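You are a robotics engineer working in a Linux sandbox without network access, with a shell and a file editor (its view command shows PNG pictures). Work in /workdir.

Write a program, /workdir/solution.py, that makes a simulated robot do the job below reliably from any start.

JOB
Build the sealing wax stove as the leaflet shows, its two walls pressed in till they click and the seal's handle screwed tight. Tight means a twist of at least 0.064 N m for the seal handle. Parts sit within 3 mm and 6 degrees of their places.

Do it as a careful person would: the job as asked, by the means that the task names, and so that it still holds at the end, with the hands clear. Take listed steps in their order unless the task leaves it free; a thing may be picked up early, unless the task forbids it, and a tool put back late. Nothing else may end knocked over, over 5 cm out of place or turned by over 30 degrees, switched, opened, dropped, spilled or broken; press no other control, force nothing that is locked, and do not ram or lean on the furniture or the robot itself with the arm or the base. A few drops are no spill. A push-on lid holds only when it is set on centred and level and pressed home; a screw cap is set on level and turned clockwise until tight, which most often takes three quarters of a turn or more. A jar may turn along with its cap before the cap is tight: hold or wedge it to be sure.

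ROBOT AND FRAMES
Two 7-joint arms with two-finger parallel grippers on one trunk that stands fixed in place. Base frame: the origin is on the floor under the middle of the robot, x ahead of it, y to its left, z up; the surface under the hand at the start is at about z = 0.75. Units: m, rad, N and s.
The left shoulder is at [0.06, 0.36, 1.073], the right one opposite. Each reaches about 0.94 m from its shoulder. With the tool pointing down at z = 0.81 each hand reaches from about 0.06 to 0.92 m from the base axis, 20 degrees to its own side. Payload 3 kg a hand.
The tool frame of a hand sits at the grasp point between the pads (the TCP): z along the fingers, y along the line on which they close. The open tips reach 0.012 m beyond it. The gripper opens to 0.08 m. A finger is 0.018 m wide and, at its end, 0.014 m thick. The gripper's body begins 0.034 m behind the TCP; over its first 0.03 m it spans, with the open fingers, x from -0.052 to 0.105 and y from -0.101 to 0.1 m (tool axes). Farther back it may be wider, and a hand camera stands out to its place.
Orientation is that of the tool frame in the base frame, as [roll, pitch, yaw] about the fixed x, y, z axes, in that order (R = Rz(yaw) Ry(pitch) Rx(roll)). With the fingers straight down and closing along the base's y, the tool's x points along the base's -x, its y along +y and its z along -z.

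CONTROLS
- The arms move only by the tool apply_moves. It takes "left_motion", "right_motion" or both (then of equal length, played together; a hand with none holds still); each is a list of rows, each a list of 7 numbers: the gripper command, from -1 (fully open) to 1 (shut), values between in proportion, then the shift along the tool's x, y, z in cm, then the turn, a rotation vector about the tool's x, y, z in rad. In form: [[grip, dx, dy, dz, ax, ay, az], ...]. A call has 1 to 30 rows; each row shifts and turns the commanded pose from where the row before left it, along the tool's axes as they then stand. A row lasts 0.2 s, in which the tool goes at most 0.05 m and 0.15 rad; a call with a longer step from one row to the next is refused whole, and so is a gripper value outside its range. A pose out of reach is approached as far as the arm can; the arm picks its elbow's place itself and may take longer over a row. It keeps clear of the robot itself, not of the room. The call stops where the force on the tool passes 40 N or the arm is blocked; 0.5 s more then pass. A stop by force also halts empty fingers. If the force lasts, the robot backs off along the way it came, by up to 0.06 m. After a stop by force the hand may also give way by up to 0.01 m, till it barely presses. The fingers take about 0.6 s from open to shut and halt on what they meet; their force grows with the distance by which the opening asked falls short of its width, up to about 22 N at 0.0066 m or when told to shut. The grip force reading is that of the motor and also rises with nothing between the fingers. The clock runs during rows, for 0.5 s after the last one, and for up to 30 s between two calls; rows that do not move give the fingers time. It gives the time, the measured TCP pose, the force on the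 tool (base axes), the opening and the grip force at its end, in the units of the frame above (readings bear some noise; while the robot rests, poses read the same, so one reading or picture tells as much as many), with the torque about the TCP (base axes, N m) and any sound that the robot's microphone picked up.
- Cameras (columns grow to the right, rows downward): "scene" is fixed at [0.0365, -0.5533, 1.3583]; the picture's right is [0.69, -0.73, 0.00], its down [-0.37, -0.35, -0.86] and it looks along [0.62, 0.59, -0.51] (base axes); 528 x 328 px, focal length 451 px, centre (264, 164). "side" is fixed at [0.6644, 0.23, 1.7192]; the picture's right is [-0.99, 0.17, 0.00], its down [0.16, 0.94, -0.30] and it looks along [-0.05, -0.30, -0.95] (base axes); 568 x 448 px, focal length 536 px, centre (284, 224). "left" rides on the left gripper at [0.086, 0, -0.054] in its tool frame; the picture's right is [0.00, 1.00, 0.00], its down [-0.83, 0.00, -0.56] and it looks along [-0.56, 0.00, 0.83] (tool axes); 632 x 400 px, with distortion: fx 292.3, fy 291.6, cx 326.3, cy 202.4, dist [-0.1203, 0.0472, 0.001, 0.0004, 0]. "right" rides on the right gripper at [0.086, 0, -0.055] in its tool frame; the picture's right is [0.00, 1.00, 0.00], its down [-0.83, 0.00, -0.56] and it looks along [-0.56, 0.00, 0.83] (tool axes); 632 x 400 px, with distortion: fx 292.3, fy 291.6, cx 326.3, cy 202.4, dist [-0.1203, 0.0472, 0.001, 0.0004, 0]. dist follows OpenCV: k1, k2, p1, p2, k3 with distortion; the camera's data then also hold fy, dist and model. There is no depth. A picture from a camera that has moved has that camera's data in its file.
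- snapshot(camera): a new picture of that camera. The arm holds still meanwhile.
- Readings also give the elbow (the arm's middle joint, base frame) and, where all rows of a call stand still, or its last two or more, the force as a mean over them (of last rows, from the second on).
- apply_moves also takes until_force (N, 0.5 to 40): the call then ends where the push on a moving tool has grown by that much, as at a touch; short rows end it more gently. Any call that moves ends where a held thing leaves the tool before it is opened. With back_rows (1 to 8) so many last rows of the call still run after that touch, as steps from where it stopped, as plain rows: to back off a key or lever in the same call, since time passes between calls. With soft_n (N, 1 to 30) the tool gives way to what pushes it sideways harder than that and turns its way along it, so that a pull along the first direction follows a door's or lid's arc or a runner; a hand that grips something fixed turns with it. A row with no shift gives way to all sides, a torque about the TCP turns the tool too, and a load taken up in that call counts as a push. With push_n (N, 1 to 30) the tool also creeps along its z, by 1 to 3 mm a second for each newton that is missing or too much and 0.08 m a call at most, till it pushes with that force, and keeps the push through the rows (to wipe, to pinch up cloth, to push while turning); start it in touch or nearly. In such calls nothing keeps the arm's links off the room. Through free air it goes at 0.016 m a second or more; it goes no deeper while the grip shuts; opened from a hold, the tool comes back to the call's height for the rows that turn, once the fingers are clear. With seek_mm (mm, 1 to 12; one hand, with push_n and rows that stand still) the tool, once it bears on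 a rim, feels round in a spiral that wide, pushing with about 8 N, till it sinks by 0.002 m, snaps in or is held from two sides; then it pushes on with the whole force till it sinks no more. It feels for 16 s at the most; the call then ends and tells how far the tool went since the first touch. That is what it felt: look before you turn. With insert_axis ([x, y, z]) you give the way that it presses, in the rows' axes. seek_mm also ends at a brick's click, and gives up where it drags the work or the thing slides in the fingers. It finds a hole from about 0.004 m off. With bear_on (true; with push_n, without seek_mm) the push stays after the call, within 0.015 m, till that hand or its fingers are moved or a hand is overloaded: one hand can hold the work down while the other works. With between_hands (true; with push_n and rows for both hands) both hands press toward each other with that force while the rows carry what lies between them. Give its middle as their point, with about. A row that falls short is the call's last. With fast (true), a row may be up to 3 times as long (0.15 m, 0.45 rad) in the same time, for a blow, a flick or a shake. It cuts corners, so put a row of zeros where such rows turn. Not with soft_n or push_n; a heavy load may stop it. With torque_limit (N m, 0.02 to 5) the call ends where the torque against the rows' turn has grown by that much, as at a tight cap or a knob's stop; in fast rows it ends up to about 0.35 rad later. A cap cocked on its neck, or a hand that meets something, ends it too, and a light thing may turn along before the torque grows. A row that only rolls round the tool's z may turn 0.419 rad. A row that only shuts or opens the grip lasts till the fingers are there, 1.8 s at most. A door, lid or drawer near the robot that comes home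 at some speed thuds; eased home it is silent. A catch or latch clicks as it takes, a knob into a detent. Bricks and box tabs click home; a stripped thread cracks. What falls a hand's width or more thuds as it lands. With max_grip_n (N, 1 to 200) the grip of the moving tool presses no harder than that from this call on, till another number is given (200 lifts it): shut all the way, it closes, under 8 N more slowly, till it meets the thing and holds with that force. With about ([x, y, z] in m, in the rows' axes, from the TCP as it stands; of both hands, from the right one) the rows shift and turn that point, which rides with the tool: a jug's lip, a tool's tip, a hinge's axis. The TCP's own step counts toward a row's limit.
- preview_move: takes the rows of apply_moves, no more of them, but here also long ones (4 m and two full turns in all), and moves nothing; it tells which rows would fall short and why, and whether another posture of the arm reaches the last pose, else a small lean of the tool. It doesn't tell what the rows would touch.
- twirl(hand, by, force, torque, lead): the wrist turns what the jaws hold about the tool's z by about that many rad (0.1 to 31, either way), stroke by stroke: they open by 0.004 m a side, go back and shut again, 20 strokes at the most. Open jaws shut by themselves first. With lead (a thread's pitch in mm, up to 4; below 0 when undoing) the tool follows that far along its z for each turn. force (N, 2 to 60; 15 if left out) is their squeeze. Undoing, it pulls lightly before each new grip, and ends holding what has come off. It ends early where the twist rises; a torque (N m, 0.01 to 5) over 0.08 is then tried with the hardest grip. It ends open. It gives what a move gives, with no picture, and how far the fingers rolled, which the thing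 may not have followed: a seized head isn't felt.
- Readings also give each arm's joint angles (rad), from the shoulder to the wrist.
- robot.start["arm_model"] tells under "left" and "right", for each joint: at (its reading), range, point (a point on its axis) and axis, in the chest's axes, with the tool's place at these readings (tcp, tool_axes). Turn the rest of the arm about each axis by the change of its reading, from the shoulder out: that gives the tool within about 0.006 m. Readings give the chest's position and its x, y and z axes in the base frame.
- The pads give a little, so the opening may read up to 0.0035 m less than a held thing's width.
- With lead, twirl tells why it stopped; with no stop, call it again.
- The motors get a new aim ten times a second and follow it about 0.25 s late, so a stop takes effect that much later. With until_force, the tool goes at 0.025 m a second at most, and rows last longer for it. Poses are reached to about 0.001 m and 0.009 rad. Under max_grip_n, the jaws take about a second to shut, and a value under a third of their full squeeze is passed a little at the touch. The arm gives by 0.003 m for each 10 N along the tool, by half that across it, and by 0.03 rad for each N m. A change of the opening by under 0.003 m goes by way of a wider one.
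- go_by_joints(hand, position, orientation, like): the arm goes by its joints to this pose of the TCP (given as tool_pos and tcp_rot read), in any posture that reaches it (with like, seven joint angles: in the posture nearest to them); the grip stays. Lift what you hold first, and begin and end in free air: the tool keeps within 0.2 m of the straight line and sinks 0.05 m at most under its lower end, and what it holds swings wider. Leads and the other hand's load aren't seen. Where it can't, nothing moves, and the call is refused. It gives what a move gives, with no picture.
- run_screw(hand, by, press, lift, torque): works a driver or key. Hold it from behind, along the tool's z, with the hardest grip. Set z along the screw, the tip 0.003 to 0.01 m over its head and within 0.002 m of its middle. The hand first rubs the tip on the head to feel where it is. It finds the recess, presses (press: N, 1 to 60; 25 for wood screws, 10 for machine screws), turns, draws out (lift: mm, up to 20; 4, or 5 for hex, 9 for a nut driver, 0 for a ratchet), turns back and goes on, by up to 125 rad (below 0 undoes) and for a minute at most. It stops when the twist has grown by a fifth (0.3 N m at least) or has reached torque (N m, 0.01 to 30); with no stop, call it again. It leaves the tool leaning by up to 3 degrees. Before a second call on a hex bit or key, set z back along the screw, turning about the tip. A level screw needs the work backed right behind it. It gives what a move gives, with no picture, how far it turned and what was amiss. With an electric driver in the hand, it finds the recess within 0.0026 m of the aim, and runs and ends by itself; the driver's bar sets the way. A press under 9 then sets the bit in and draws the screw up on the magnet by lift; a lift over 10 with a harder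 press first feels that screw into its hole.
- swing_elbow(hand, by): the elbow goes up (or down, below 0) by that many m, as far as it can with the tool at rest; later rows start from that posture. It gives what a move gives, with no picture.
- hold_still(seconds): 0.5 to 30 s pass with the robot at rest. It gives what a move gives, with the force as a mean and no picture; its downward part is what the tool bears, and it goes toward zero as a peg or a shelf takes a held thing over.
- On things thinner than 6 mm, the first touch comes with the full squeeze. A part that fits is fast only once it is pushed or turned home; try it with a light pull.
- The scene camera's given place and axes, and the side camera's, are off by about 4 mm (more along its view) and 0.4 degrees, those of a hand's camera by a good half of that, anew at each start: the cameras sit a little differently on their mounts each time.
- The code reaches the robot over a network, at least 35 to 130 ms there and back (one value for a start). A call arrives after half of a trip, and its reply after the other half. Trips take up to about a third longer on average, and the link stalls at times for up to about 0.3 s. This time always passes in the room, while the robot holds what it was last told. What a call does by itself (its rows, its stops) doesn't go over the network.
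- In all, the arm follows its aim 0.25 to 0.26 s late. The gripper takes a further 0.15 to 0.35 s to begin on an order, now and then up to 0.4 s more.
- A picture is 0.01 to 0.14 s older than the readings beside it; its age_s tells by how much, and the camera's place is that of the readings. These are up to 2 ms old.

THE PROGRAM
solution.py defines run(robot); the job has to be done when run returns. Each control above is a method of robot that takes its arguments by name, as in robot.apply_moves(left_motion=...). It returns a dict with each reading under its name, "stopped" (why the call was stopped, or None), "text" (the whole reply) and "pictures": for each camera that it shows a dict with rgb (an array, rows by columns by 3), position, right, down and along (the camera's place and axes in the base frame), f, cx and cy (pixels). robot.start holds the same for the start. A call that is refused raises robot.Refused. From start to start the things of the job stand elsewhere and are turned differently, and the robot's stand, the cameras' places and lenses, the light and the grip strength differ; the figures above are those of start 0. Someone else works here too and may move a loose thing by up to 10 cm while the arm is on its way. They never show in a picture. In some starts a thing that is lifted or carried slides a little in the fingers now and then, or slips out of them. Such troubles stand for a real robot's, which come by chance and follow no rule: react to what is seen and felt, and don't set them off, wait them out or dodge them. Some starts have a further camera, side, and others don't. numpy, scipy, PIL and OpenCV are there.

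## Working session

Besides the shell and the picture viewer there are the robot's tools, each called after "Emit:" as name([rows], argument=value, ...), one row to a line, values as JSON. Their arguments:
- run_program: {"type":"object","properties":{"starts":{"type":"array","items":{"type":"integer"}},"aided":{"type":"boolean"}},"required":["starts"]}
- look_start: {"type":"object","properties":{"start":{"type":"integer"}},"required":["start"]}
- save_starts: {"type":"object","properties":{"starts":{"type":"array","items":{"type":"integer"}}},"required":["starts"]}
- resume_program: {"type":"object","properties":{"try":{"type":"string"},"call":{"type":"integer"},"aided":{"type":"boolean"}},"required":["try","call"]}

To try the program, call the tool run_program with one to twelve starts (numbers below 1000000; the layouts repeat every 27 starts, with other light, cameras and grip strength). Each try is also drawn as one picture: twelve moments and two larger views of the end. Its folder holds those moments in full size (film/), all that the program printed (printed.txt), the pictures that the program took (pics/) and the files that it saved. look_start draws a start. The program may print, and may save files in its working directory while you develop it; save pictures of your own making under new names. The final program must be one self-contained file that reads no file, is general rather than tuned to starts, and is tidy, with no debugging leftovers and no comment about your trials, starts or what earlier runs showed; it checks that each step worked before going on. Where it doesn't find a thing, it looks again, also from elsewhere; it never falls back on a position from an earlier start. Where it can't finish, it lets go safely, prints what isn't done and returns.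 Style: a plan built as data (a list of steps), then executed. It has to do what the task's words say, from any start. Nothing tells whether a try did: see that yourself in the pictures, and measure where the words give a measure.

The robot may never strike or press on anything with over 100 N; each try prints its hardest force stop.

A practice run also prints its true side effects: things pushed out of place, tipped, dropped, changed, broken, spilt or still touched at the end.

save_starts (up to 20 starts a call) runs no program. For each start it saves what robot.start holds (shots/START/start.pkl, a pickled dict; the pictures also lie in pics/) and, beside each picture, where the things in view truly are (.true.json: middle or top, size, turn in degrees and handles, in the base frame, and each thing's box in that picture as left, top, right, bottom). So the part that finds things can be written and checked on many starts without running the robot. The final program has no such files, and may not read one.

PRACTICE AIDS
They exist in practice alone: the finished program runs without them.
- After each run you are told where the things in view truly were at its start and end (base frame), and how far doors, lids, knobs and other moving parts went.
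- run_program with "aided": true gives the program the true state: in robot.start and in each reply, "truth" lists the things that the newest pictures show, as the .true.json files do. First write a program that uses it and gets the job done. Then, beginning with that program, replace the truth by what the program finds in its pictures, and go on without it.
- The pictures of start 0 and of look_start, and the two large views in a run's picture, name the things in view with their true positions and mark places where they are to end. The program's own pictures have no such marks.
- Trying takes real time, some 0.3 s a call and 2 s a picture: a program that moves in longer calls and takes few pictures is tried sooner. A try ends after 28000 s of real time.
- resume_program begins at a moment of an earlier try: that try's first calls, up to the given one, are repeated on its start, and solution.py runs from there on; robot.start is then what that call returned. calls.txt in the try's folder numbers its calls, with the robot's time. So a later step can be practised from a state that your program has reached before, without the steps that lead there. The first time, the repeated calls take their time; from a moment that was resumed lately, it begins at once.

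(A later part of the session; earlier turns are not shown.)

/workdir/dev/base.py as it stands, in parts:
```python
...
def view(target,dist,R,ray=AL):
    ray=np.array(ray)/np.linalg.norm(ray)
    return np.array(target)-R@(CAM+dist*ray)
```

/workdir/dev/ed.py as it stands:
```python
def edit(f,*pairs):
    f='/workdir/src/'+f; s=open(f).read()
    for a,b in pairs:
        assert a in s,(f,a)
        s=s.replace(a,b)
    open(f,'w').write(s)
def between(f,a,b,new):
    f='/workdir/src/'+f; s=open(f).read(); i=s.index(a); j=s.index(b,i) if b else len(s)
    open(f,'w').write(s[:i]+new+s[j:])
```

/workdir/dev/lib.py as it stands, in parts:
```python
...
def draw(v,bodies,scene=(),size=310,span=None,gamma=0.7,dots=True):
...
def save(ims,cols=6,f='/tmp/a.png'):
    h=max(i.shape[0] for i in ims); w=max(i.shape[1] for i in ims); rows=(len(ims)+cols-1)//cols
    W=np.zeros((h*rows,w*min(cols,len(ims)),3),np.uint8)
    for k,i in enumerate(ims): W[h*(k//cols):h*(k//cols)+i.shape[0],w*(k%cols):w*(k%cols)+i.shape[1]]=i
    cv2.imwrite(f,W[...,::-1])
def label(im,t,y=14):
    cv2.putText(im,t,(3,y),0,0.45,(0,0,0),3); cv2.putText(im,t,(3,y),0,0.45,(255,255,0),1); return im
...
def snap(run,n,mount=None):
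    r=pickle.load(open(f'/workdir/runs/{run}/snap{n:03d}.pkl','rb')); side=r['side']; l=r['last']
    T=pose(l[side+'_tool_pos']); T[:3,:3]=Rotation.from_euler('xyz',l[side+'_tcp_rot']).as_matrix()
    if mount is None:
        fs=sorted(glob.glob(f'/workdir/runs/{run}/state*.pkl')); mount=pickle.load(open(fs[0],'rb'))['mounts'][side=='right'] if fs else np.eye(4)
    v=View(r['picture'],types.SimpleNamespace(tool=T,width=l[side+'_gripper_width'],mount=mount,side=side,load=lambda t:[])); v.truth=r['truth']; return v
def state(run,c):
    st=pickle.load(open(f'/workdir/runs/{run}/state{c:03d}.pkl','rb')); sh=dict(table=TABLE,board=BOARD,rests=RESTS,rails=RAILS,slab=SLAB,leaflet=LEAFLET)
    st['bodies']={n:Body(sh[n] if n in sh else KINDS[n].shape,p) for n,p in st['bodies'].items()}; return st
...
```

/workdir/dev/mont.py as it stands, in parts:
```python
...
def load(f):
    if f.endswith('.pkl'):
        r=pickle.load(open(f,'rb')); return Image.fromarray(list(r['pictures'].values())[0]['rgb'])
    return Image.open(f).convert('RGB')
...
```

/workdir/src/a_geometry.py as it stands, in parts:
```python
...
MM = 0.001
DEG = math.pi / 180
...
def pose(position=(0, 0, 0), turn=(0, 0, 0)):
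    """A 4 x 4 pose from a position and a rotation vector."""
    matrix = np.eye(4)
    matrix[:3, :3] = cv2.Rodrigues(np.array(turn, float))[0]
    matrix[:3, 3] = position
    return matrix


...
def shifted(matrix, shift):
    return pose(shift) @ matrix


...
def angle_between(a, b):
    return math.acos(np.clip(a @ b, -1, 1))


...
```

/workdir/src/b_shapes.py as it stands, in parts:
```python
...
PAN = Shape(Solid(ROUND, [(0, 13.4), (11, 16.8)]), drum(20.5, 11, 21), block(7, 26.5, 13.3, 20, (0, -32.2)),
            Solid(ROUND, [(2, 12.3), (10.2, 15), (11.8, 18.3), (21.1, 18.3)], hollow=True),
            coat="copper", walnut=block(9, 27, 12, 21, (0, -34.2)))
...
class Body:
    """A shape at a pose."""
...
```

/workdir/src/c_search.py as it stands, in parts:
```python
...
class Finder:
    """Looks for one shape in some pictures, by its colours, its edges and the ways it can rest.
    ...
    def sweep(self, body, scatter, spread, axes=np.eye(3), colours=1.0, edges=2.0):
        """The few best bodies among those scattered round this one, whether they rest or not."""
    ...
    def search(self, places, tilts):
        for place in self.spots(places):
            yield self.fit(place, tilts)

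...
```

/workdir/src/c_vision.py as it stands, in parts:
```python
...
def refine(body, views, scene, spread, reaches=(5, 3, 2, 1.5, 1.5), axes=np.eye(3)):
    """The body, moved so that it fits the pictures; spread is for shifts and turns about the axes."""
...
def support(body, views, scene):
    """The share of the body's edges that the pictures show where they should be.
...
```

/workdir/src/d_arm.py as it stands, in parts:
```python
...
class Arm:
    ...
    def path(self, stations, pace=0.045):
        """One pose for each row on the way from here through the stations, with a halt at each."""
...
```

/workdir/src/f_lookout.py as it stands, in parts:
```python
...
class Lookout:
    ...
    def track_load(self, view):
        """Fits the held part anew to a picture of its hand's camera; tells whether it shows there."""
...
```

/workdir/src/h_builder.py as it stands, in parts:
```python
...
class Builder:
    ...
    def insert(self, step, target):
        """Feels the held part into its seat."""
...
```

View /tmp/a.png

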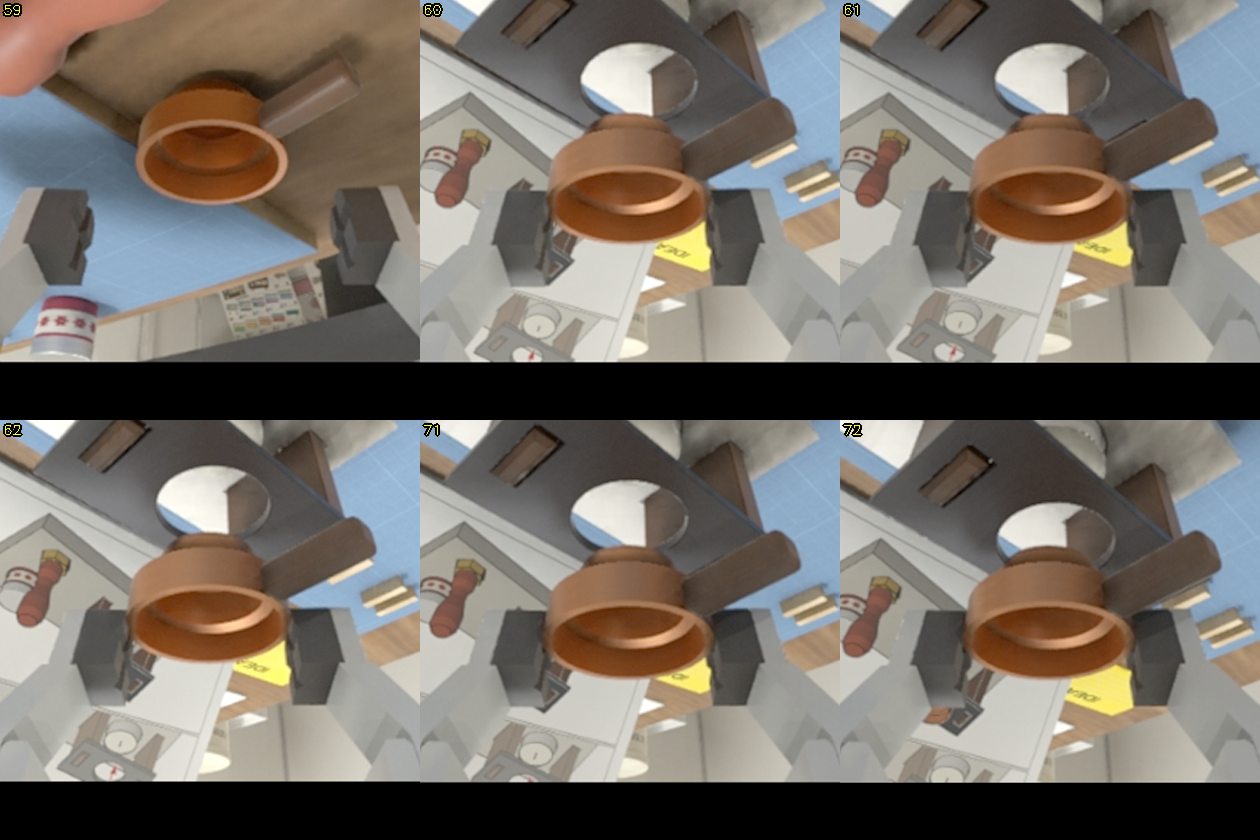

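```bash
cd /workdir && cat > dev/t33.py <<'E'
import sys; sys.path.insert(0,'/workdir/dev')
from lib import *
run='026_start77'; st=state(run,213); B=st['bodies']
ims=[]
for n in (60,61,62,63,71,72):
    v=snap(run,n); t=[t for t in v.truth if t['name']=='melting pan'][0]
    P=pose(turn=Z*t['yaw']*DEG); P[:3,3]=np.array(t['centre'])-P[:3,:3]@PAN.middle
    axes=v.tool[:3,:3]; spread=np.array([1.5*MM,MM,1.5*MM,.03,.06,.06])
    true=refine(Body(PAN,P),[v],[],spread,(4,3,2,1.5),axes)
    exp=Body(PAN,shifted(P,Z*5.2*MM))
    scene=[b for k,b in B.items() if k not in('slab','pan')]
    slid=Finder(PAN,[v],scene).sweep(exp,(4*MM,0,5*MM,0,.2,.05),spread*(2,.5,2,.5,2,1),axes,colours=0.3)
    print(n,'true %.2f'%support(true,[v],[]),(true.middle-t['centre'])*1000,'sweep',[('%.2f'%support(refine(b,[v],[],spread,(4,3,2,1.5),axes),[v],[]),((b.middle-t['centre'])*1000).round(1)) for b in slid])
    print('   ladder',[ '%.2f'%support(refine(Body(PAN,shifted(exp.pose,axes[:,2]*d*MM)),[v],[],spread,(4,3,2,1.5),axes),[v],[]) for d in (0,2.5,5,7.5)])
    ims.append(label(draw(v,[true],size=420,span=0.1),str(n)))
save(ims,3)
E
python dev/t33.py
```

```text
60 true 0.40 [0.71 0.23 0.13] sweep [('0.23', array([6. , 5.2, 2.1])), ('0.23', array([7.1, 7. , 0.9])), ('0.18', array([0.7, 1.8, 5.4]))]
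   ladder ['0.15', '0.37', '0.40', '0.39']
61 true 0.39 [ 0.88 -0.08  0.12] sweep [('0.38', array([ 2.4,  1.6, -1.1])), ('0.41', array([ 0.5, -0.2,  0.6])), ('0.21', array([6.3, 4.8, 2.3]))]
   ladder ['0.15', '0.25', '0.39', '0.39']
62 true 0.40 [0.62 0.17 0.05] sweep [('0.22', array([ 9.1,  7.9, -0.9])), ('0.34', array([ 2.2,  2.3, -2.3])), ('0.41', array([ 0.8, -0.9, -0. ]))]
   ladder ['0.17', '0.39', '0.40', '0.39']
63 true 0.46 [ 1.3  -1.12 -0.34] sweep [('0.17', array([ 1.7, -3.1, -7.4])), ('0.17', array([ 3.1, -3.3, -7.7])), ('0.25', array([ 2.5, -3.2, -3. ]))]
   ladder ['0.20', '0.45', '0.46', '0.46']
71 true 0.41 [1.   0.25 0.39] sweep [('0.20', array([1.8, 0.9, 5.1])), ('0.16', array([1.4, 1. , 5.6])), ('0.31', array([ 3.2,  4.5, -3.1]))]
   ladder ['0.14', '0.41', '0.42', '0.41']
72 true 0.41 [ 1.03  0.12 -0.14] sweep [('0.25', array([11.8, 12.5, -3.1])), ('0.41', array([ 2.2,  1.3, -1. ])), ('0.39', array([ 3.4,  3.1, -2.1]))]
   ladder ['0.14', '0.38', '0.41', '0.41']
```

View /tmp/a.png

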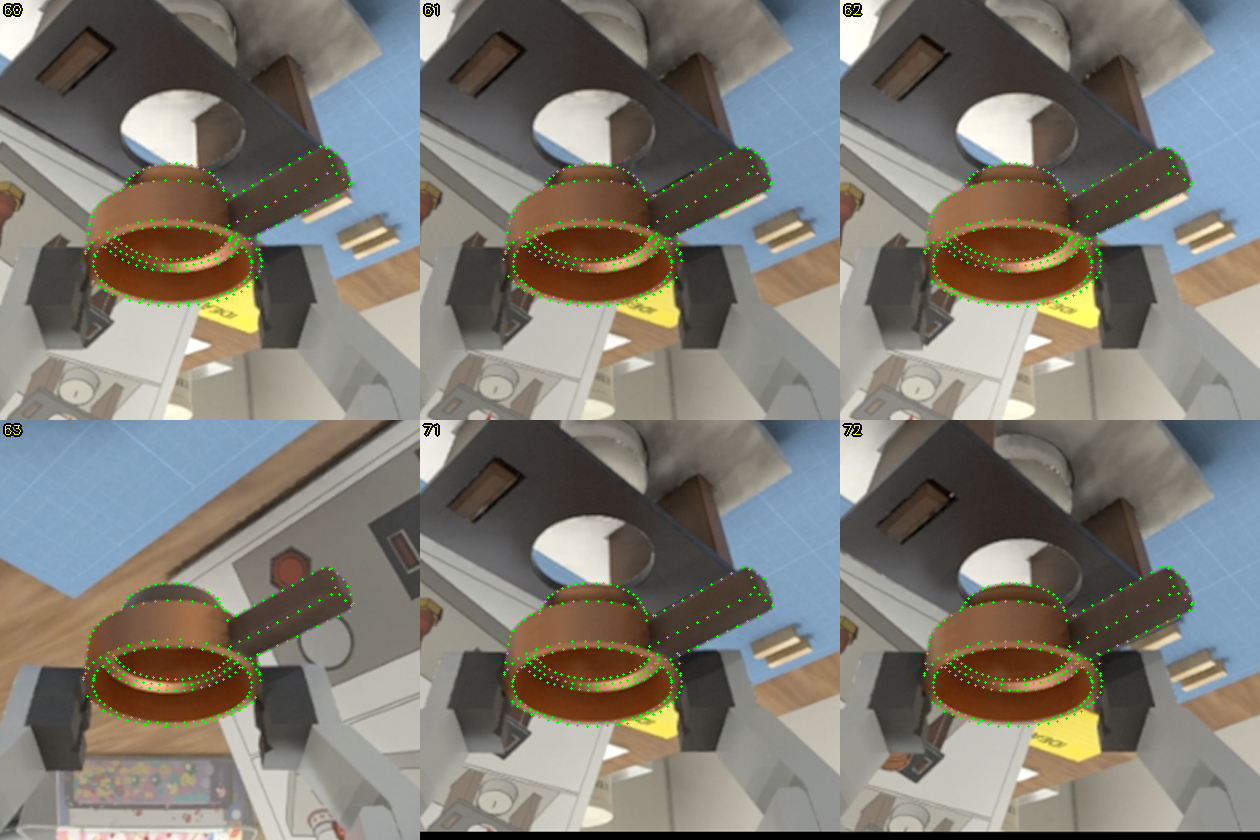

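```bash
cd /workdir && python - <<'E'
import glob,re
n=0
for f in sorted(glob.glob('runs/02[0-6]_start*/log.txt')):
    L=open(f).read().split('\n')
    for i,l in enumerate(L):
        m=re.search(r'  load \[([^\]]*)\]',l)
        if m:
            s=list(map(float,m.group(1).split())); n+=1
            if len(s)<2: continue
            alt=max(s[1:])+0.15
            old=alt-0.15>s[0]; new=alt*0.77>s[0]
            if old or new or alt>s[0]+0.06: print(f.split('/')[1],old,new,l[:120],'|',L[i+1][20:90])
print(n)
E
```

```text
020_start13 False False   99.7 c58 s17   load [0.58 0.54] moved [ 0.1 -0.1  0.3] [-0.5  1.9 -0. ] | RUTH tea light err [-0.7  0.1  0.7] tilt 2/0 yaw -135/-150.0
020_start13 False False  104.5 c60 s18   load [0.63 0.59] moved [-0.3 -0.   0. ] [ 0.8 -0.6 -0.1] | RUTH tea light err [-0.6 -0.1  0.5] tilt 1/2 yaw -135/-150.0
020_start13 False False  138.3 c87 s24   load [0.61 0.58 0.58] moved [-1.3 -0.4  0.1] [ 0.  -0.9  0. ] | RUTH first wall err [ 0.8 -0.6  0.3] tilt 1/0 yaw 90/-90.0
020_start13 False False  143.0 c89 s25   load [0.63 0.57 0.53] moved [-0.1  0.1  0.1] [0.2 1.2 0.2] | RUTH first wall err [ 0.5 -0.6  0.5] tilt 1/1 yaw 90/-90.0
020_start13 False False  176.1 c117 s31   load [0.61 0.57 0.56] moved [-0.9 -0.3  0.5] [0.2 0.5 0.2] | TRUTH second wall err [ 1.   0.1 -0.3] tilt 1/0 yaw 90/-90.0
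020_start13 False False  180.8 c119 s32   load [0.58 0.51 0.38] moved [-0.5  0.1 -0.2] [ 0.1  0.1 -0. ] | TRUTH second wall err [ 0.9 -0.5  0.2] tilt 0/0 yaw 90/-90.0
020_start13 False False  246.1 c157 s40   load [0.58 0.52 0.52] moved [-0.5  0.6  0.2] [-0.2 -0.1  0.1] | TRUTH hob err [-1.2  0.7  0.7] tilt 0/0 yaw 90/-90.0
020_start13 False False  248.9 c159 s41   load [0.58 0.52 0.44] moved [0.1 0.2 0.1] [ 0.   0.1 -0. ] | TRUTH hob err [-0.8  1.   0.1] tilt 0/0 yaw 90/-90.0
020_start13 False False  295.2 c186 s47   load [0.45 0.25 0.39] moved [-0.5 -0.4 -0.4] [ 0.  -0.2 -0.9] | TRUTH pan err [ 0.1 -1.1  0.7] tilt 0/0 yaw -89/-90.0
020_start13 False False  297.6 c188 s48   load [0.48 0.42 0.15] moved [ 0.  -0.4  0.2] [ 0.1 -0.2  0.2] | TRUTH pan err [-0.4 -1.1  1.1] tilt 0/0 yaw -90/-91.0
020_start13 False False  340.5 c219 s54   load [0.7  0.65] moved [-1.   0.3  0.4] [ 0.1 -1.3  0.1] | TRUTH pot err [ 0.9 -0.1 -0. ] tilt 1/0 yaw 150/-26.0
020_start13 False False  345.5 c221 s55   load [0.68 0.62] moved [ 0.  -0.1 -0.2] [-0.3 -0.  -0. ] | TRUTH pot err [ 0.1 -0.1  0.7] tilt 0/1 yaw 150/-26.0
020_start13 False False  400.7 c251 s61   load [0.66 0.62] moved [-0.8 -0.5 -0.1] [-0.4  0.6  0.3] | TRUTH seal head err [-0.3 -1.5  0.9] tilt 1/0 yaw -150/150.0
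020_start13 False False  405.4 c253 s62   load [0.55 0.29 0.48] moved [ 0.4  0.2 -0.3] [-0.1 -0.8  0.4] | TRUTH seal head err [ 0.2 -0.9  1. ] tilt 1/1 yaw -151/150.0
020_start15 False False   94.4 c58 s17   load [0.67 0.62] moved [ 0.5 -0.1 -0.3] [ 1.2  1.7 -0.1] | RUTH tea light err [ 0.5 -0.3  0.9] tilt 2/0 yaw -150/148.0
020_start15 False False   99.3 c60 s18   load [0.65 0.56] moved [ 0.4  0.  -0.6] [ 0.6  0.4 -0.1] | RUTH tea light err [-0.   0.   1.3] tilt 1/2 yaw -150/148.0
020_start15 False False  141.5 c87 s24   load [0.57 0.45 0.51] moved [-0.8 -0.1  0. ] [0.3 0.5 0.2] | RUTH first wall err [ 1.1 -0.2  0.2] tilt 1/0 yaw -90/-90.0
020_start15 False False  146.2 c89 s25   load [0.63 0.58 0.59] moved [-0.2 -0.3  0. ] [-0.1 -0.1 -0. ] | RUTH first wall err [ 2.  -0.5 -0.1] tilt 0/0 yaw -91/-90.0
020_start15 False False  179.3 c117 s31   load [0.59 0.53 0.33] moved [-1.  -0.1 -0.1] [0.1 0.3 0.1] | TRUTH second wall err [ 1.8 -0.3  0.3] tilt 0/0 yaw 90/-90.0
020_start15 False False  184.0 c119 s32   load [0.6  0.53 0.4 ] moved [0.1 0.2 0.2] [-0.  -0.2  0.2] | TRUTH second wall err [ 1.8  0.2 -0.2] tilt 0/1 yaw 89/-90.0
020_start15 False False  245.7 c153 s40   load [0.57 0.51 0.52] moved [-0.4  0.9 -0.1] [-0.2 -0.6 -0.3] | TRUTH hob err [-0.6  0.5  0.5] tilt 1/1 yaw 90/-90.0
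020_start15 False False  248.4 c155 s41   load [0.58 0.52 0.52] moved [-0.3 -0.  -0.4] [-0.2 -0.1 -0.1] | TRUTH hob err [-0.3  1.   1.1] tilt 0/0 yaw 90/-90.0
020_start15 False False  314.7 c195 s48   load [0.51 0.15 0.45] moved [-0.2  0.1  0.3] [ 0.2  0.  -0.2] | TRUTH pan err [-0.1 -0.3  0.7] tilt 0/0 yaw -90/-90.0
020_start15 False False  359.6 c226 s54   load [0.6  0.52] moved [-0.7  0.2 -0.3] [-0.3 -0.1 -0.3] | TRUTH pot err [ 1.2 -0.6  0.1] tilt 1/1 yaw 165/155.0
020_start15 False False  364.3 c228 s55   load [0.57 0.5  0.33] moved [ 0.5 -0.  -0. ] [0.2 0.6 0.4] | TRUTH pot err [ 0.7 -0.4 -0.5] tilt 1/1 yaw 164/154.0
020_start15 False False  423.7 c257 s61   load [0.56 0.49 0.47] moved [-0.4  0.6  0.1] [-0.1  0.2 -0.2] | TRUTH seal head err [-0.7  1.1  1.7] tilt 0/0 yaw -150/150.0
020_start15 False False  476.8 c290 s68   load [0.58 0.51 0.52] moved [-0.5 -0.1 -0.4] [ 0.4  0.8 -0.1] | TRUTH seal handle err [0.4 0.  0.8] tilt 1/1 yaw 45/-62.0
020_start15 False False  480.8 c292 s69   load [0.55 0.47 0.35] moved [ 0.1 -0.1  0.1] [ 0.4 -0.4 -0.1] | TRUTH seal handle err [1.6 0.1 0.6] tilt 1/1 yaw 44/-63.0
020_start16 False False  102.8 c58 s17   load [0.63 0.56] moved [-0.4 -0.1 -0.2] [0.2 0.4 0. ] | RUTH tea light err [ 0.1 -0.8 -0.4] tilt 0/3 yaw 90/-176.0
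020_start16 False False  107.7 c60 s18   load [0.63 0.61] moved [-0.3 -0.1  0.1] [-0.8 -0.4  0. ] | RUTH tea light err [ 0.7 -0.5 -0.8] tilt 1/3 yaw 90/-176.0
020_start16 False False  142.6 c87 s24   load [0.62 0.58 0.57] moved [-0.3 -0.2  0.4] [-0.1  0.8  0.2] | RUTH first wall err [ 0.3 -0.6  0.1] tilt 1/0 yaw -90/-90.0
020_start16 False False  147.3 c89 s25   load [0.62 0.6  0.59] moved [-0.5 -0.3 -0.2] [ 0.1 -0.7  0. ] | RUTH first wall err [ 1.2 -0.4  0.3] tilt 0/1 yaw -90/-90.0
020_start16 False False  184.0 c120 s31   load [0.6  0.55 0.54] moved [-1.  -0.2  0.1] [ 0.1 -0.1  0.3] | TRUTH second wall err [ 1.  -0.6 -0.1] tilt 0/0 yaw 90/-90.0
020_start16 False False  188.7 c122 s32   load [0.63 0.57 0.57] moved [-0.  -0.1  0.1] [-0.2  0.3 -0.1] | TRUTH second wall err [ 0.8 -0.7 -0.3] tilt 0/0 yaw 91/-89.0
020_start16 False False  250.7 c156 s40   load [0.58 0.52 0.48] moved [-0.5  1.1  0.2] [-0.  -0.6 -0.1] | TRUTH hob err [-0.8  0.3 -0.3] tilt 1/1 yaw -90/-90.0
020_start16 False False  253.4 c158 s41   load [0.57 0.51 0.51] moved [ 0.7 -0.1  0. ] [ 0.  -0.1  0. ] | TRUTH hob err [-1.3  0.1 -0.1] tilt 0/0 yaw -89/-89.0
020_start16 False False  300.8 c190 s48   load [0.49 0.12 0.43] moved [ 0.2 -0.4 -0.1] [-0.  -0.1  0. ] | TRUTH pan err [-0.5  0.2 -0.2] tilt 0/0 yaw -89/-90.0
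020_start16 False False  338.3 c217 s54   load [0.57 0.49 0.25] moved [-0.9  0.  -0.8] [ 0.  -2.2 -0. ] | TRUTH pot err [-0.6 -0.2  1. ] tilt 2/2 yaw 106/-16.0
020_start16 False False  384.7 c248 s61   load [0.69 0.65 0.63] moved [-0.9  0.1  0.2] [0.3 0.7 0.4] | TRUTH seal head err [-0.1 -0.1  0.4] tilt 1/0 yaw 30/30.0
020_start16 False False  420.8 c276 s68   load [0.56 0.46 0.48] moved [0.4 0.2 0.3] [0.5 2.2 0.1] | TRUTH seal handle err [-1.5 -0.1  0.6] tilt 2/0 yaw -14/-78.0
020_start16 False False  424.8 c278 s69   load [0.57 0.47 0.52] moved [-0.8  0.2 -0.1] [-0.1 -1.9  0. ] | TRUTH seal handle err [ 0.2  0.1 -0.2] tilt 2/2 yaw -15/-79.0
020_start2 True False  101.1 c58 s17   load [0.57 0.57 0.58] moved [-1.6  1.3  1.7] [-1.   3.2 -9.1] | RUTH tea light err [ 1.7 -0.1 -2.3] tilt 5/3 yaw -120/-28.0
020_start2 True True  105.7 c60 s18   load [0.51 0.52 0.42] moved [ 2.4 -0.1 -2.3] [ 0.1 -0.6 -2.7] | RUTH tea light err [0.5 0.9 1. ] tilt 1/4 yaw -125/-36.0
020_start2 False False  179.0 c94 s26   load [0.52 0.47 0.48] moved [-1.3  0.2  0.3] [ 0.1  0.1 -0.1] | RUTH first wall err [ 1.4 -0.3 -0.9] tilt 0/0 yaw -98/-98.0
020_start2 False False  183.8 c96 s27   load [0.55 0.48 0.41] moved [ 0.1  0.3 -0. ] [ 0.1 -0.   0. ] | RUTH first wall err [ 2.4  0.2 -1.2] tilt 0/0 yaw -98/-98.0
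020_start2 False False  224.9 c128 s33   load [0.62 0.6  0.58] moved [-0.5  1.1  0.5] [ 0.2 -0.2  0.2] | TRUTH second wall err [ 1.   0.3 -0.5] tilt 1/1 yaw 82/-97.0
020_start2 False False  230.1 c130 s34   load [0.56 0.48 0.42] moved [-0.2  0.2 -0.2] [-0.2  0.6 -0.2] | TRUTH second wall err [ 1.5  1.2 -0.1] tilt 1/0 yaw 83/-97.0
020_start2 True True  278.2 c162 s40   load [0.37 0.38 0.38] moved [-2.9  0.   1.1] [ 0.  -0.3 -0.1] | TRUTH hob err [ 0.2  1.3 -0.7] tilt 0/0 yaw -98/-98.0
020_start2 False False  281.1 c164 s41   load [0.43 0.37 0.37] moved [ 0.1  0.  -0.2] [-0.  -0.2 -0. ] | TRUTH hob err [ 0.6  1.3 -0.3] tilt 0/0 yaw -98/-98.0
020_start2 False False  388.1 c224 s55   load [0.41 0.16 0.35] moved [0.1 0.3 0.2] [ 0.2 -0.2 -0.1] | TRUTH pan err [ 0.6  0.3 -0.3] tilt 0/1 yaw -97/-97.0
020_start2 False False  431.7 c252 s62   load [0.67 0.6 ] moved [-0.5  0.4  0.4] [-0.3 -1.2 -0.1] | TRUTH pot err [ 0.8 -0.5  0. ] tilt 1/1 yaw 98/-90.0
020_start2 False False  436.4 c254 s63   load [0.61 0.55] moved [ 0.   0.1 -0. ] [0.  0.4 0.2] | TRUTH pot err [ 1.1  0.2 -0.8] tilt 0/1 yaw 98/-90.0
020_start2 False False  490.1 c285 s69   load [0.47 0.43 0.4 ] moved [-0.1  0.3  0.2] [-0.4 -0.2  2.3] | TRUTH seal head err [0.6 0.5 0.5] tilt 0/0 yaw 20/-101.0
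020_start2 False False  534.5 c315 s77   load [0.54 0.48 0.48] moved [-0.1 -0.4 -0.1] [0.1 0.3 0.1] | TRUTH seal handle err [ 1.7  0.3 -0.6] tilt 0/0 yaw -38/-163.0
020_start4 False False   97.2 c58 s17   load [0.59 0.5 ] moved [ 0.6  0.1 -0.1] [ 0.9  2.  -0.1] | RUTH tea light err [-0.4 -0.   0.5] tilt 2/0 yaw 165/-30.0
020_start4 False False  102.1 c60 s18   load [0.6  0.52] moved [-0.   0.4 -0.2] [ 0.4 -0.3 -0.1] | RUTH tea light err [-0.   0.7  0.3] tilt 1/2 yaw 165/-30.0
020_start4 False False  144.6 c91 s24   load [0.59 0.53 0.53] moved [-1.5  0.3 -0. ] [ 0.4  0.1 -0. ] | RUTH first wall err [ 1.2  0.3 -0.3] tilt 0/1 yaw -90/-90.0
020_start4 False False  149.3 c93 s25   load [0.58 0.51 0.47] moved [-0.2 -0.1  0.3] [0.  0.1 0. ] | RUTH first wall err [ 1.5 -0.1  0.2] tilt 0/0 yaw -90/-90.0
020_start4 False False  181.5 c120 s31   load [0.63 0.57] moved [-1.   0.2 -0.1] [ 0.6  0.7 -0. ] | TRUTH second wall err [1.4 0.1 0. ] tilt 1/1 yaw 90/-90.0
020_start4 False False  186.2 c122 s32   load [0.62 0.58 0.54] moved [-0.1 -0.1  0.4] [-0.  0.  0.] | TRUTH second wall err [0.6 0.5 0.4] tilt 0/0 yaw 90/-90.0
020_start4 False False  247.9 c156 s40   load [0.56 0.5  0.5 ] moved [-0.9  0.7  0.2] [-0.1 -0.   0.3] | TRUTH hob err [-0.9  0.6 -0.2] tilt 0/1 yaw 90/-90.0
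020_start4 False False  250.6 c158 s41   load [0.56 0.5 ] moved [-0.2 -0.1 -0. ] [ 0.3 -0.1 -0. ] | TRUTH hob err [-0.3  1.2  0.5] tilt 0/0 yaw 90/-90.0
020_start4 False False  323.5 c215 s54   load [0.67 0.61] moved [-0.9  0.1 -0.2] [ 0.1 -1.1  0.2] | TRUTH pot err [ 0.6 -0.7  0.3] tilt 1/0 yaw 180/143.0
020_start4 False False  328.0 c217 s55   load [0.68 0.61 0.51] moved [ 0.3  0.  -0.1] [0.  0.1 0.2] | TRUTH pot err [0.1 0.2 0.4] tilt 0/1 yaw 180/143.0
020_start4 False False  365.7 c244 s61   load [0.52 0.41 0.46] moved [-0.6  0.5 -0.2] [-0.3  0.2  0.3] | TRUTH seal head err [-0.3  1.1  1.2] tilt 0/0 yaw -90/-150.0
020_start4 False False  370.5 c246 s62   load [0.44 0.39 0.37] moved [ 0.2  0.1 -0.1] [-0.2 -0.6  0. ] | TRUTH seal head err [-0.6  0.8  1.5] tilt 1/0 yaw -90/-150.0
020_start4 False False  421.1 c278 s69   load [0.6  0.53 0.54] moved [-0.3 -0.  -0.1] [ 0.1 -0.1 -0.1] | TRUTH seal handle err [0.5 0.3 0.4] tilt 0/1 yaw -45/-89.0
020_start5 False False  103.7 c64 s19   load [0.57 0.52 0.49] moved [ 0.  -0.7  0. ] [-0.5  1.2  0. ] | RUTH tea light err [ 0.3 -0.9  0.2] tilt 1/0 yaw -151/-154.0
020_start5 False False  108.6 c66 s20   load [0.68 0.62] moved [-0.4 -0.1  0.3] [ 0. -0. -0.] | RUTH tea light err [ 1.1 -0.3  0.2] tilt 0/2 yaw -151/-154.0
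020_start5 False False  141.9 c92 s26   load [0.61 0.57 0.34] moved [-0.7 -0.8  0.2] [0.4 0.9 0.2] | RUTH first wall err [ 1.  -1.3  0. ] tilt 1/1 yaw 89/-91.0
020_start5 False False  146.7 c94 s27   load [0.62 0.57] moved [-0.3 -0.2  0.1] [ 0.1 -0.   0. ] | RUTH first wall err [ 0.8 -0.3  0.1] tilt 0/1 yaw 89/-90.0
020_start5 False False  186.8 c124 s33   load [0.63 0.58 0.58] moved [-1.2 -0.8  0.2] [0.  0.4 0.1] | TRUTH second wall err [ 1.6 -0.7  0.4] tilt 0/0 yaw -91/-91.0
020_start5 False False  191.6 c126 s34   load [0.6  0.55 0.5 ] moved [-0.2 -0.1 -0. ] [0.2 0.2 0.1] | TRUTH second wall err [ 1.2 -0.6 -0. ] tilt 0/1 yaw -91/-91.0
020_start5 False False  238.4 c158 s40   load [0.52 0.45 0.45] moved [-1.2  0.8  0.7] [-0.2 -0.3 -0.2] | TRUTH hob err [-1.1  0.6 -0.4] tilt 0/0 yaw -91/-91.0
020_start5 False False  241.2 c160 s41   load [0.54 0.48 0.43] moved [ 0.3  0.2 -0.4] [0.3 0.1 0.1] | TRUTH hob err [-0.8  0.4 -0.7] tilt 1/1 yaw -91/-91.0
020_start5 False False  321.5 c220 s54   load [0.71 0.68] moved [-0.6 -0.3  0.3] [ 0.1 -1.4  0.1] | TRUTH pot err [ 0.5 -0.5  0.2] tilt 1/0 yaw 44/14.0
020_start5 False False  326.2 c222 s55   load [0.67 0.61 0.53] moved [-0.   0.3  0. ] [-0.1  0.2 -0.1] | TRUTH pot err [ 0.7 -0.  -0.6] tilt 0/1 yaw 45/15.0
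020_start5 False False  367.8 c252 s61   load [0.65 0.6  0.59] moved [-0.3  0.8  0.2] [ 0.2  0.5 -0.3] | TRUTH seal head err [-0.9  0.   0.6] tilt 0/0 yaw 150/-31.0
020_start5 False False  410.9 c283 s69   load [0.56 0.51 0.51] moved [-0.2 -0.  -0. ] [0.1 0.1 0. ] | TRUTH seal handle err [ 0.   0.5 -0.3] tilt 0/0 yaw 134/-179.0
020_start6 False False  101.7 c59 s17   load [0.59 0.55] moved [-0.3  0.6  0.1] [ 0.8  1.6 -0. ] | RUTH tea light err [1.2 0.2 0.4] tilt 2/0 yaw -179/106.0
020_start6 True True  150.4 c89 s24   load [0.3  0.69 0.6 ] moved [-1.3  0.4 22.7] [0.5 0.4 0.5] | RUTH first wall err [ 1.5  0.6 -1.9] tilt 1/1 yaw -89/-88.0
020_start6 False False  231.4 c148 s38   load [0.75 0.7  0.57] moved [-0.2  0.9 -0.6] [ 0.2 -1.8 -0. ] | TRUTH second wall err [ 0.4  0.5 -0.2] tilt 88/87 yaw -15/172.0
020_start6 False False  307.8 c196 s49   load [0.64 0.58] moved [-0.6  0.2  0.5] [ 0.8 -1.   0.6] | TRUTH second wall err [0.8 0.  0.4] tilt 89/87 yaw 123/154.0
020_start6 False False  340.6 c216 s53   load [0.65 0.6 ] moved [-1.1  0.2  0.2] [ 0.3 -0.4  0.6] | TRUTH second wall err [ 1.5  0.5 -0.2] tilt 100/98 yaw 4/4.0
020_start6 False False  376.3 c236 s57   load [0.8  0.68 0.72] moved [-0.9 -0.2  0.3] [-0.4 -2.5 -0.1] | TRUTH second wall err [ 0.2 -0.3  0.8] tilt 2/1 yaw -88/-88.0
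020_start6 True True  380.8 c238 s58   load [0.31 0.37 0.36] moved [-5.2 -0.7  2.8] [-1.9 -6.8 -2.7] | TRUTH second wall err [0.4 6.2 1.5] tilt 7/1 yaw -85/-88.0
020_start6 True True  404.8 c245 s59   load [0.22 0.73 0.72] moved [ 1.8  1.  -5.9] [-0.2 -0.4  0.9] | TRUTH second wall err [ 0.1 -0.7  0.3] tilt 1/3 yaw -89/-90.0
020_start6 False True  409.7 c247 s60   load [0.4  0.4  0.39] moved [-0.2 -0.2 -0.2] [ 0. -1. -0.] | TRUTH second wall err [ 0.4 -0.2  0.9] tilt 1/4 yaw -88/-90.0
020_start6 False False  464.9 c280 s68   load [0.56 0.51 0.51] moved [-0.9 -0.2 -0. ] [ 0.3 -0.1 -0. ] | TRUTH hob err [0.7 0.7 0.1] tilt 0/1 yaw -88/-88.0
020_start6 False False  467.6 c282 s69   load [0.59 0.53 0.53] moved [ 0.  -0.3  0.1] [-0.1  0.   0. ] | TRUTH hob err [ 0.4  0.7 -0.1] tilt 0/0 yaw -88/-88.0
020_start6 False False  511.8 c313 s75   load [0.42 0.36 0.15] moved [-0.9  1.2  0.1] [ 0.  -0.6  0.8] | TRUTH pan err [-0.7  1.5  0.2] tilt 1/1 yaw -89/-88.0
020_start6 False False  514.2 c315 s76   load [0.45 0.37 0.17] moved [-0.   0.   0.3] [-0.2 -0.1  0.1] | TRUTH pan err [-0.4  1.6  0.1] tilt 0/1 yaw -88/-87.0
020_start6 False False  559.7 c345 s82   load [0.68 0.62] moved [ 0.1  0.2 -0.5] [ 0.  -0.4  0.1] | TRUTH pot err [1.  0.4 0.9] tilt 1/0 yaw -163/-141.0
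020_start6 False False  605.3 c373 s89   load [0.55 0.21 0.55] moved [-0.4  0.3  0.9] [0.5 0.7 3.3] | TRUTH seal head err [ 0.5 -0.5  1.3] tilt 1/0 yaw -151/-151.0
020_start6 False False  651.1 c404 s97   load [0.65 0.59 0.43] moved [-0.2  0.2 -0.1] [ 0. -0. -0.] | TRUTH seal handle err [1.1 0.4 1. ] tilt 0/0 yaw 47/164.0
020_start7 True True  101.3 c59 s17   load [0.53 0.55 0.44] moved [ 0.1  0.7 -1.4] [-1.8  0.7 -8.2] | RUTH tea light err [ 1.8  0.  -0.4] tilt 5/4 yaw 81/-47.0
020_start7 True False  106.2 c61 s18   load [0.63 0.57 0.65] moved [ 0.9  0.3 -0.1] [ -1.  -20.3  -1.2] | RUTH tea light err [ 0.6  0.9 -0.7] tilt 20/2 yaw 77/-54.0
020_start7 True True  135.2 c72 s19   load [0.31 0.51 0.34] moved [-0.8 -0.6 -1.1] [ 0.2 17.1  2.9] | RUTH tea light err [ 1.8  0.  -0.3] tilt 17/15 yaw 71/-56.0
020_start7 False False  140.0 c74 s20   load [0.64 0.58 0.51] moved [ 0.8 -0.1  1.1] [0.7 0.5 1.2] | RUTH tea light err [ 1.6 -0.5 -0.2] tilt 1/4 yaw 74/-50.0
020_start7 False False  198.6 c109 s28   load [0.53 0.48 0.48] moved [-1.   1.1  0.1] [0.3 0.5 0.1] | TRUTH first wall err [1.6 0.6 0.4] tilt 1/0 yaw -90/-90.0
020_start7 False False  203.3 c111 s29   load [0.56 0.51 0.48] moved [-0.1  0.2  0.2] [-0.1 -0.1 -0.2] | TRUTH first wall err [1.7 1.4 0. ] tilt 0/0 yaw -90/-90.0
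020_start7 False False  236.0 c140 s35   load [0.57 0.52 0.49] moved [-1.1  1.2  0.3] [0.5 0.4 0.1] | TRUTH second wall err [ 2.1  0.9 -0.6] tilt 1/0 yaw -90/-90.0
020_start7 False False  240.6 c142 s36   load [0.61 0.55 0.47] moved [ 0.1 -0.3 -0.3] [-0.1 -0.3 -0.2] | TRUTH second wall err [ 1.9  1.2 -0.3] tilt 0/0 yaw -90/-90.0
020_start7 False False  283.7 c171 s42   load [0.57 0.52 0.51] moved [-2.1 -1.   0.4] [-0.1 -0.4 -0.1] | TRUTH hob err [1.1 1.5 0.1] tilt 0/0 yaw -90/-90.0
020_start7 False False  286.4 c173 s43   load [0.53 0.47 0.39] moved [ 0.   0.2 -0.1] [ 0.2 -0.1  0.1] | TRUTH hob err [ 0.5  1.5 -0.5] tilt 0/0 yaw -90/-90.0
020_start7 True True  323.4 c203 s49   load [0.32 0.41 0.4 ] moved [-0.5  0.3  3.9] [-0.2 -1.  -0.6] | TRUTH pan err [ 1.1 -1.5 -0. ] tilt 1/1 yaw -90/-90.0
020_start7 False False  325.7 c205 s50   load [0.44 0.39 0.14] moved [ 0.2 -0.2  0.1] [ 0.   0.2 -0. ] | TRUTH pan err [ 1.2 -0.6  0.7] tilt 0/0 yaw -90/-91.0
020_start7 False False  363.4 c232 s56   load [0.58 0.52 0.53] moved [-1.2 -0.8  0.4] [-0.2 -0.5 -0. ] | TRUTH pot err [1.3 2.6 0.4] tilt 1/0 yaw 30/1.0
020_start7 False False  368.0 c234 s57   load [0.62 0.57] moved [-0.1  0.2  0.9] [ 0.1 -0.3 -0.3] | TRUTH pot err [ 0.8  3.  -0.8] tilt 0/1 yaw 30/2.0
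020_start7 False False  418.3 c262 s63   load [0.61 0.48 0.55] moved [ 0.7 -1.  -0.1] [-0.8 -1.1  1.1] | TRUTH seal head err [1.2 0.3 1. ] tilt 1/1 yaw -152/-32.0
020_start7 False False  467.2 c293 s71   load [0.57 0.49] moved [ 0.1 -0.2 -0.4] [-0.1 -0.1 -0. ] | TRUTH seal handle err [ 2.  -0.7  0.5] tilt 0/0 yaw 150/11.0
021_start35 False False  508.6 c306 s73   load [0.66 0.58 0.48] moved [-0.1 -0.3 -1. ] [-0.4  1.7 -0.9] | TRUTH seal head err [-0.9  0.3  0.8] tilt 21/19 yaw 4/-177.0
021_start39 True True  260.1 c154 s38   load [0.33 0.49 0.49] moved [ 0.2 -0.6  5.5] [ 1.  -2.5  0.5] | TRUTH hob err [-0.6 -0.6 -0.4] tilt 3/2 yaw 8/8.0
021_start39 True True  338.6 c195 s47   load [0.28 0.34 0.08] moved [-1.5 -0.1  4.2] [-0.4 -1.  -1. ] | TRUTH pan err [0.4 0.9 0.7] tilt 1/1 yaw 10/9.0
021_start44 True True  257.4 c162 s40   load [0.34 0.35 0.35] moved [-1.9 -0.4 -0.1] [0.2 0.1 0.1] | TRUTH hob err [0.7 1.7 0.2] tilt 0/0 yaw -88/-88.0
021_start46 False True  167.9 c110 s31   load [0.47 0.47 0.44] moved [0.  1.  1.6] [0.5 0.9 0.2] | TRUTH first wall err [0.8 1.  2.3] tilt 1/1 yaw -90/-90.0
021_start46 False False  172.8 c112 s32   load [0.59 0.5  0.45] moved [-0.5  0.   1.3] [-0.2 -1.3 -0.4] | TRUTH first wall err [1.2 1.2 0.7] tilt 1/1 yaw -90/-90.0
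021_start46 False False  266.0 c179 s47   load [0.47 0.4  0.37] moved [ 0.4  1.  -0.1] [-0.1 -0.8 -0.2] | TRUTH hob err [0.4 1.5 1. ] tilt 1/0 yaw -90/-90.0
021_start47 True True  147.1 c88 s24   load [0.44 0.47 0.32] moved [-0.5  1.6 11.7] [-0.9  6.8 -3.9] | RUTH first wall err [ 2.7  1.2 -0.8] tilt 7/7 yaw -88/-92.0
021_start47 False False  208.8 c125 s31   load [0.54 0.51 0.43] moved [-0.  -0.6  1.3] [ 0.  -0.5  0.6] | TRUTH second wall err [ 0.1 -0.6  1.8] tilt 0/1 yaw -92/-91.0
021_start48 True True  297.9 c192 s50   load [0.23 0.37 0.37] moved [-3.5 -0.7  8.1] [ 0.1 -3.  -0.7] | TRUTH pan err [ 0.6 -0.8  0.1] tilt 3/2 yaw -89/-90.0
021_start53 False False  463.7 c296 s75   load [0.57 0.4  0.48] moved [ 0.1 -0.1  0.4] [-1.6  0.4  4.5] | TRUTH seal head err [0.3 0.6 0.5] tilt 1/0 yaw -98/19.0
022_start27 True True  105.6 c59 s17   load [0.11 0.44] moved [-0.6  0.3  6. ] [ 0.3  0.8 -2.4] | RUTH tea light err [ 1.7 -0.2  0.2] tilt 1/0 yaw 121/98.0
022_start45 False False  114.1 c65 s19   load [0.55 0.47] moved [ 0.2 -0.   0.2] [ 1.1  0.6 -0.1] | RUTH tea light err [0.6 0.3 0.5] tilt 1/0 yaw -135/-141.0
022_start45 False False  118.9 c67 s20   load [0.61 0.52] moved [ 0.3 -0.1  0.2] [ 0.8  0.7 -0. ] | RUTH tea light err [ 0.2 -0.5 -0. ] tilt 1/1 yaw -134/-141.0
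024_start101 False False   76.4 c64 s19   load [0.5  0.46 0.44] moved [ 1.6 -0.6  0. ] [-1.   2.4 -1.4] | RUTH tea light err [ 0.9 -0.6  0.3] tilt 3/5 yaw -151/23.0
024_start101 False False  196.6 c150 s39   load [0.41 0.35] moved [ 0.4  0.3 -0. ] [-0.3 -0.6  0.1] | TRUTH hob err [0.7 1.  0.9] tilt 0/1 yaw 88/89.0
024_start27 False False  156.9 c116 s29   load [0.43 0.37 0.28] moved [-1.3 -0.1 -0.5] [ 0.1  1.1 -0.9] | TRUTH second wall err [1.1 0.3 1.1] tilt 1/0 yaw -166/13.0
024_start45 False False   80.4 c65 s19   load [0.56 0.51] moved [0.8 0.  2.1] [1.1 2.2 0. ] | RUTH tea light err [ 0.  -0.3  0.5] tilt 3/0 yaw 75/-134.0
024_start54 True True  256.8 c200 s47   load [0.19 0.38 0.03] moved [-1.5 -0.2  5.1] [ 0.1 -1.   1.1] | TRUTH pan err [ 0.9 -0.9  0.8] tilt 1/1 yaw -168/-167.0
025_start56 True True   74.6 c60 s18   load [0.49 0.54 0.47] moved [ 1.6 -0.3  0.1] [ -0.2 -21.6  -0.9] | RUTH tea light err [-1.   0.6  0.1] tilt 22/2 yaw 82/-33.0
025_start59 True True  144.8 c118 s31   load [0.21 0.43 0.25] moved [-4.5 -0.3 25.4] [0.3 1.6 3.3] | TRUTH second wall err [ 3.8 -0.7 -4. ] tilt 2/1 yaw 86/-91.0
025_start60 False False  119.6 c92 s24   load [0.53 0.45 0.36] moved [-1.2  0.9  0.2] [0.5 0.2 2.6] | RUTH first wall err [1.6 0.5 0.2] tilt 0/0 yaw 89/-88.0
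025_start60 True True  390.7 c299 s73   load [0.13 0.44 0.39] moved [-0.7  0.2 17.3] [ 1.1  1.1 -6. ] | TRUTH seal handle err [ 1.5  1.  -0.4] tilt 1/1 yaw -113/167.0
025_start64 False False  134.0 c98 s26   load [0.62 0.53 0.32] moved [-0.1  0.8 -0.1] [0.2 0.1 0.2] | RUTH first wall err [0.8 0.3 0.3] tilt 0/0 yaw 85/-95.0
026_start72 True True  247.5 c182 s47   load [0.24 0.37 0.19] moved [1.8 1.3 0.9] [ 1.2  1.2 -3.6] | TRUTH pan err [ 2.3  0.4 -0.1] tilt 2/2 yaw -86/-86.0
026_start77 False True  321.3 c236 s60   load [0.15 0.07 0.05] moved [ 0.1 -0.4  0.1] [-0.2  1.3 -0.6] | TRUTH pan err [ 0.2 -0.5  5.2] tilt 2/1 yaw -90/-91.0
026_start77 False True  328.4 c244 s62   load [0.17 0.08 0.06] moved [ 0.2 -0.4  0.2] [ 0.1  1.5 -0.7] | TRUTH pan err [ 0.  -0.7  5.2] tilt 1/0 yaw -91/-92.0
026_start77 True True  387.4 c282 s71   load [0.14 0.27 0.08] moved [-0.2 -0.3  6.1] [ 0.4 -2.2  1.4] | TRUTH pan err [ 1.7  1.  -0.2] tilt 2/1 yaw -93/-91.0
727
```

```bash
cd /workdir && PYTHONPATH=dev python - <<'E'
from ed import *
between('f_lookout.py','    def track_load(self, view):','        log("  load"','''    def track_load(self, view):
        """Fits the held part anew to a picture of its hand's camera; tells whether it shows there.
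        That it has slid or turned in the fingers is believed only if this fits clearly better."""
        expected, axes = view.arm.load(view.tool)[0], view.tool[:3, :3]
        spread = np.array([1.5 * MM, MM, 1.5 * MM, 0.03, 0.06, 0.06])
        slid = Finder(expected.shape, [view], self.bench.scene("slab")).sweep(
            expected, (4 * MM, 0, 5 * MM, 0, 0.2, 0.05), spread * (2, 0.5, 2, 0.5, 2, 1), axes, colours=0.3)
        slid += [Body(expected.shape, shifted(expected.pose, -Z * drop * MM)) for drop in (3, 6, 9, 12)]
        bodies = [refine(body, [view], [], spread, (4, 3, 2, 1.5), axes) for body in (expected, *slid)]
        trust = [1] + [0.78 - 0.3 * angle_between(body.pose[:3, 2], expected.pose[:3, 2]) for body in bodies[1:]]
        shares = np.multiply(trust, [support(body, [view], []) for body in bodies])
        best = bodies[np.argmax(shares)]
''')
E
sed -n '/def track_load/,/return max/p' src/f_lookout.py; cat dev/margins.py | head -30; python build.py dev '{"drop":{"any":0.25},"limit":1700}'
```

```text
    def track_load(self, view):
        """Fits the held part anew to a picture of its hand's camera; tells whether it shows there.
        That it has slid or turned in the fingers is believed only if this fits clearly better."""
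        expected, axes = view.arm.load(view.tool)[0], view.tool[:3, :3]
        spread = np.array([1.5 * MM, MM, 1.5 * MM, 0.03, 0.06, 0.06])
        slid = Finder(expected.shape, [view], self.bench.scene("slab")).sweep(
            expected, (4 * MM, 0, 5 * MM, 0, 0.2, 0.05), spread * (2, 0.5, 2, 0.5, 2, 1), axes, colours=0.3)
        slid += [Body(expected.shape, shifted(expected.pose, -Z * drop * MM)) for drop in (3, 6, 9, 12)]
        bodies = [refine(body, [view], [], spread, (4, 3, 2, 1.5), axes) for body in (expected, *slid)]
        trust = [1] + [0.78 - 0.3 * angle_between(body.pose[:3, 2], expected.pose[:3, 2]) for body in bodies[1:]]
        shares = np.multiply(trust, [support(body, [view], []) for body in bodies])
        best = bodies[np.argmax(shares)]
        log("  load", np.round(shares, 2), "moved", (axes.T @ (best.middle - expected.middle) * 1000).round(1), (axes.T @ turn_of(best.pose @ inverse(expected.pose)) / DEG).round(1))  # dev
        check(devtools.G.part, best)  # dev
        if max(shares) > 0.25:
            view.arm.held = Body(best.shape, inverse(view.tool) @ best.pose)
        return max(shares) > 0.25
import glob,re,sys,collections,numpy as np
D=collections.defaultdict(list)
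for d in sorted(sum([glob.glob('/workdir/runs/%s*'%r) for r in sys.argv[1:]],[])):
    try: L=open(d+'/log.txt').read().split('\n')
    except: continue
    tag=d.split('/')[-1].replace('start','')[1:]; part=None; best=0
    for l in L:
        if m:=re.search(r'PICK (.*?) (left|right)',l): part=m.group(1).split()[-1]
        s=(re.findall(r' s(\d+) ',l) or [''])[0]
        if m:=re.search(r'VERIFY (.*) share (\S+)',l): D['seat',m.group(1).split()[-1]].append((float(m.group(2)),tag+'s'+s))
        if m:=re.search(r'  load \[([^\]]*)\]',l): D['load',part].append((max(map(float,m.group(1).split())),tag+'s'+s))
        if m:=re.search(r'  slab (\S+) \(',l): D['slab',''].append((float(m.group(1)),tag+'s'+s))
        if m:=re.search(r'on stud \[([^\]]*)\]',l): D['stud',''].append((max(map(float,m.group(1).split())),tag+'s'+s))
        if m:=re.search(r'still there (.*) (\S+) \[',l): D['still',''].append((float(m.group(2)),tag+'s'+s))
        if m:=re.search(r'mount .* \[([^\]]*)\]$',l): D['calib',''].append((min(map(float,re.findall(r'0\.\d+',m.group(1)))),tag+'s'+s))
        if m:=re.search(r'slab support \[([^\]]*)\]',l): v=sorted(map(float,m.group(1).split())); D['slabway',''].append((round(v[1]-v[0],2),tag+'s'+s))
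for k,v in sorted(D.items()): print(*k,len(v),'med %.2f'%np.median([x for x,_ in v]),' '.join('%.2f(%s)'%x for x in sorted(v)[:5]))
dev 2000 lines
```

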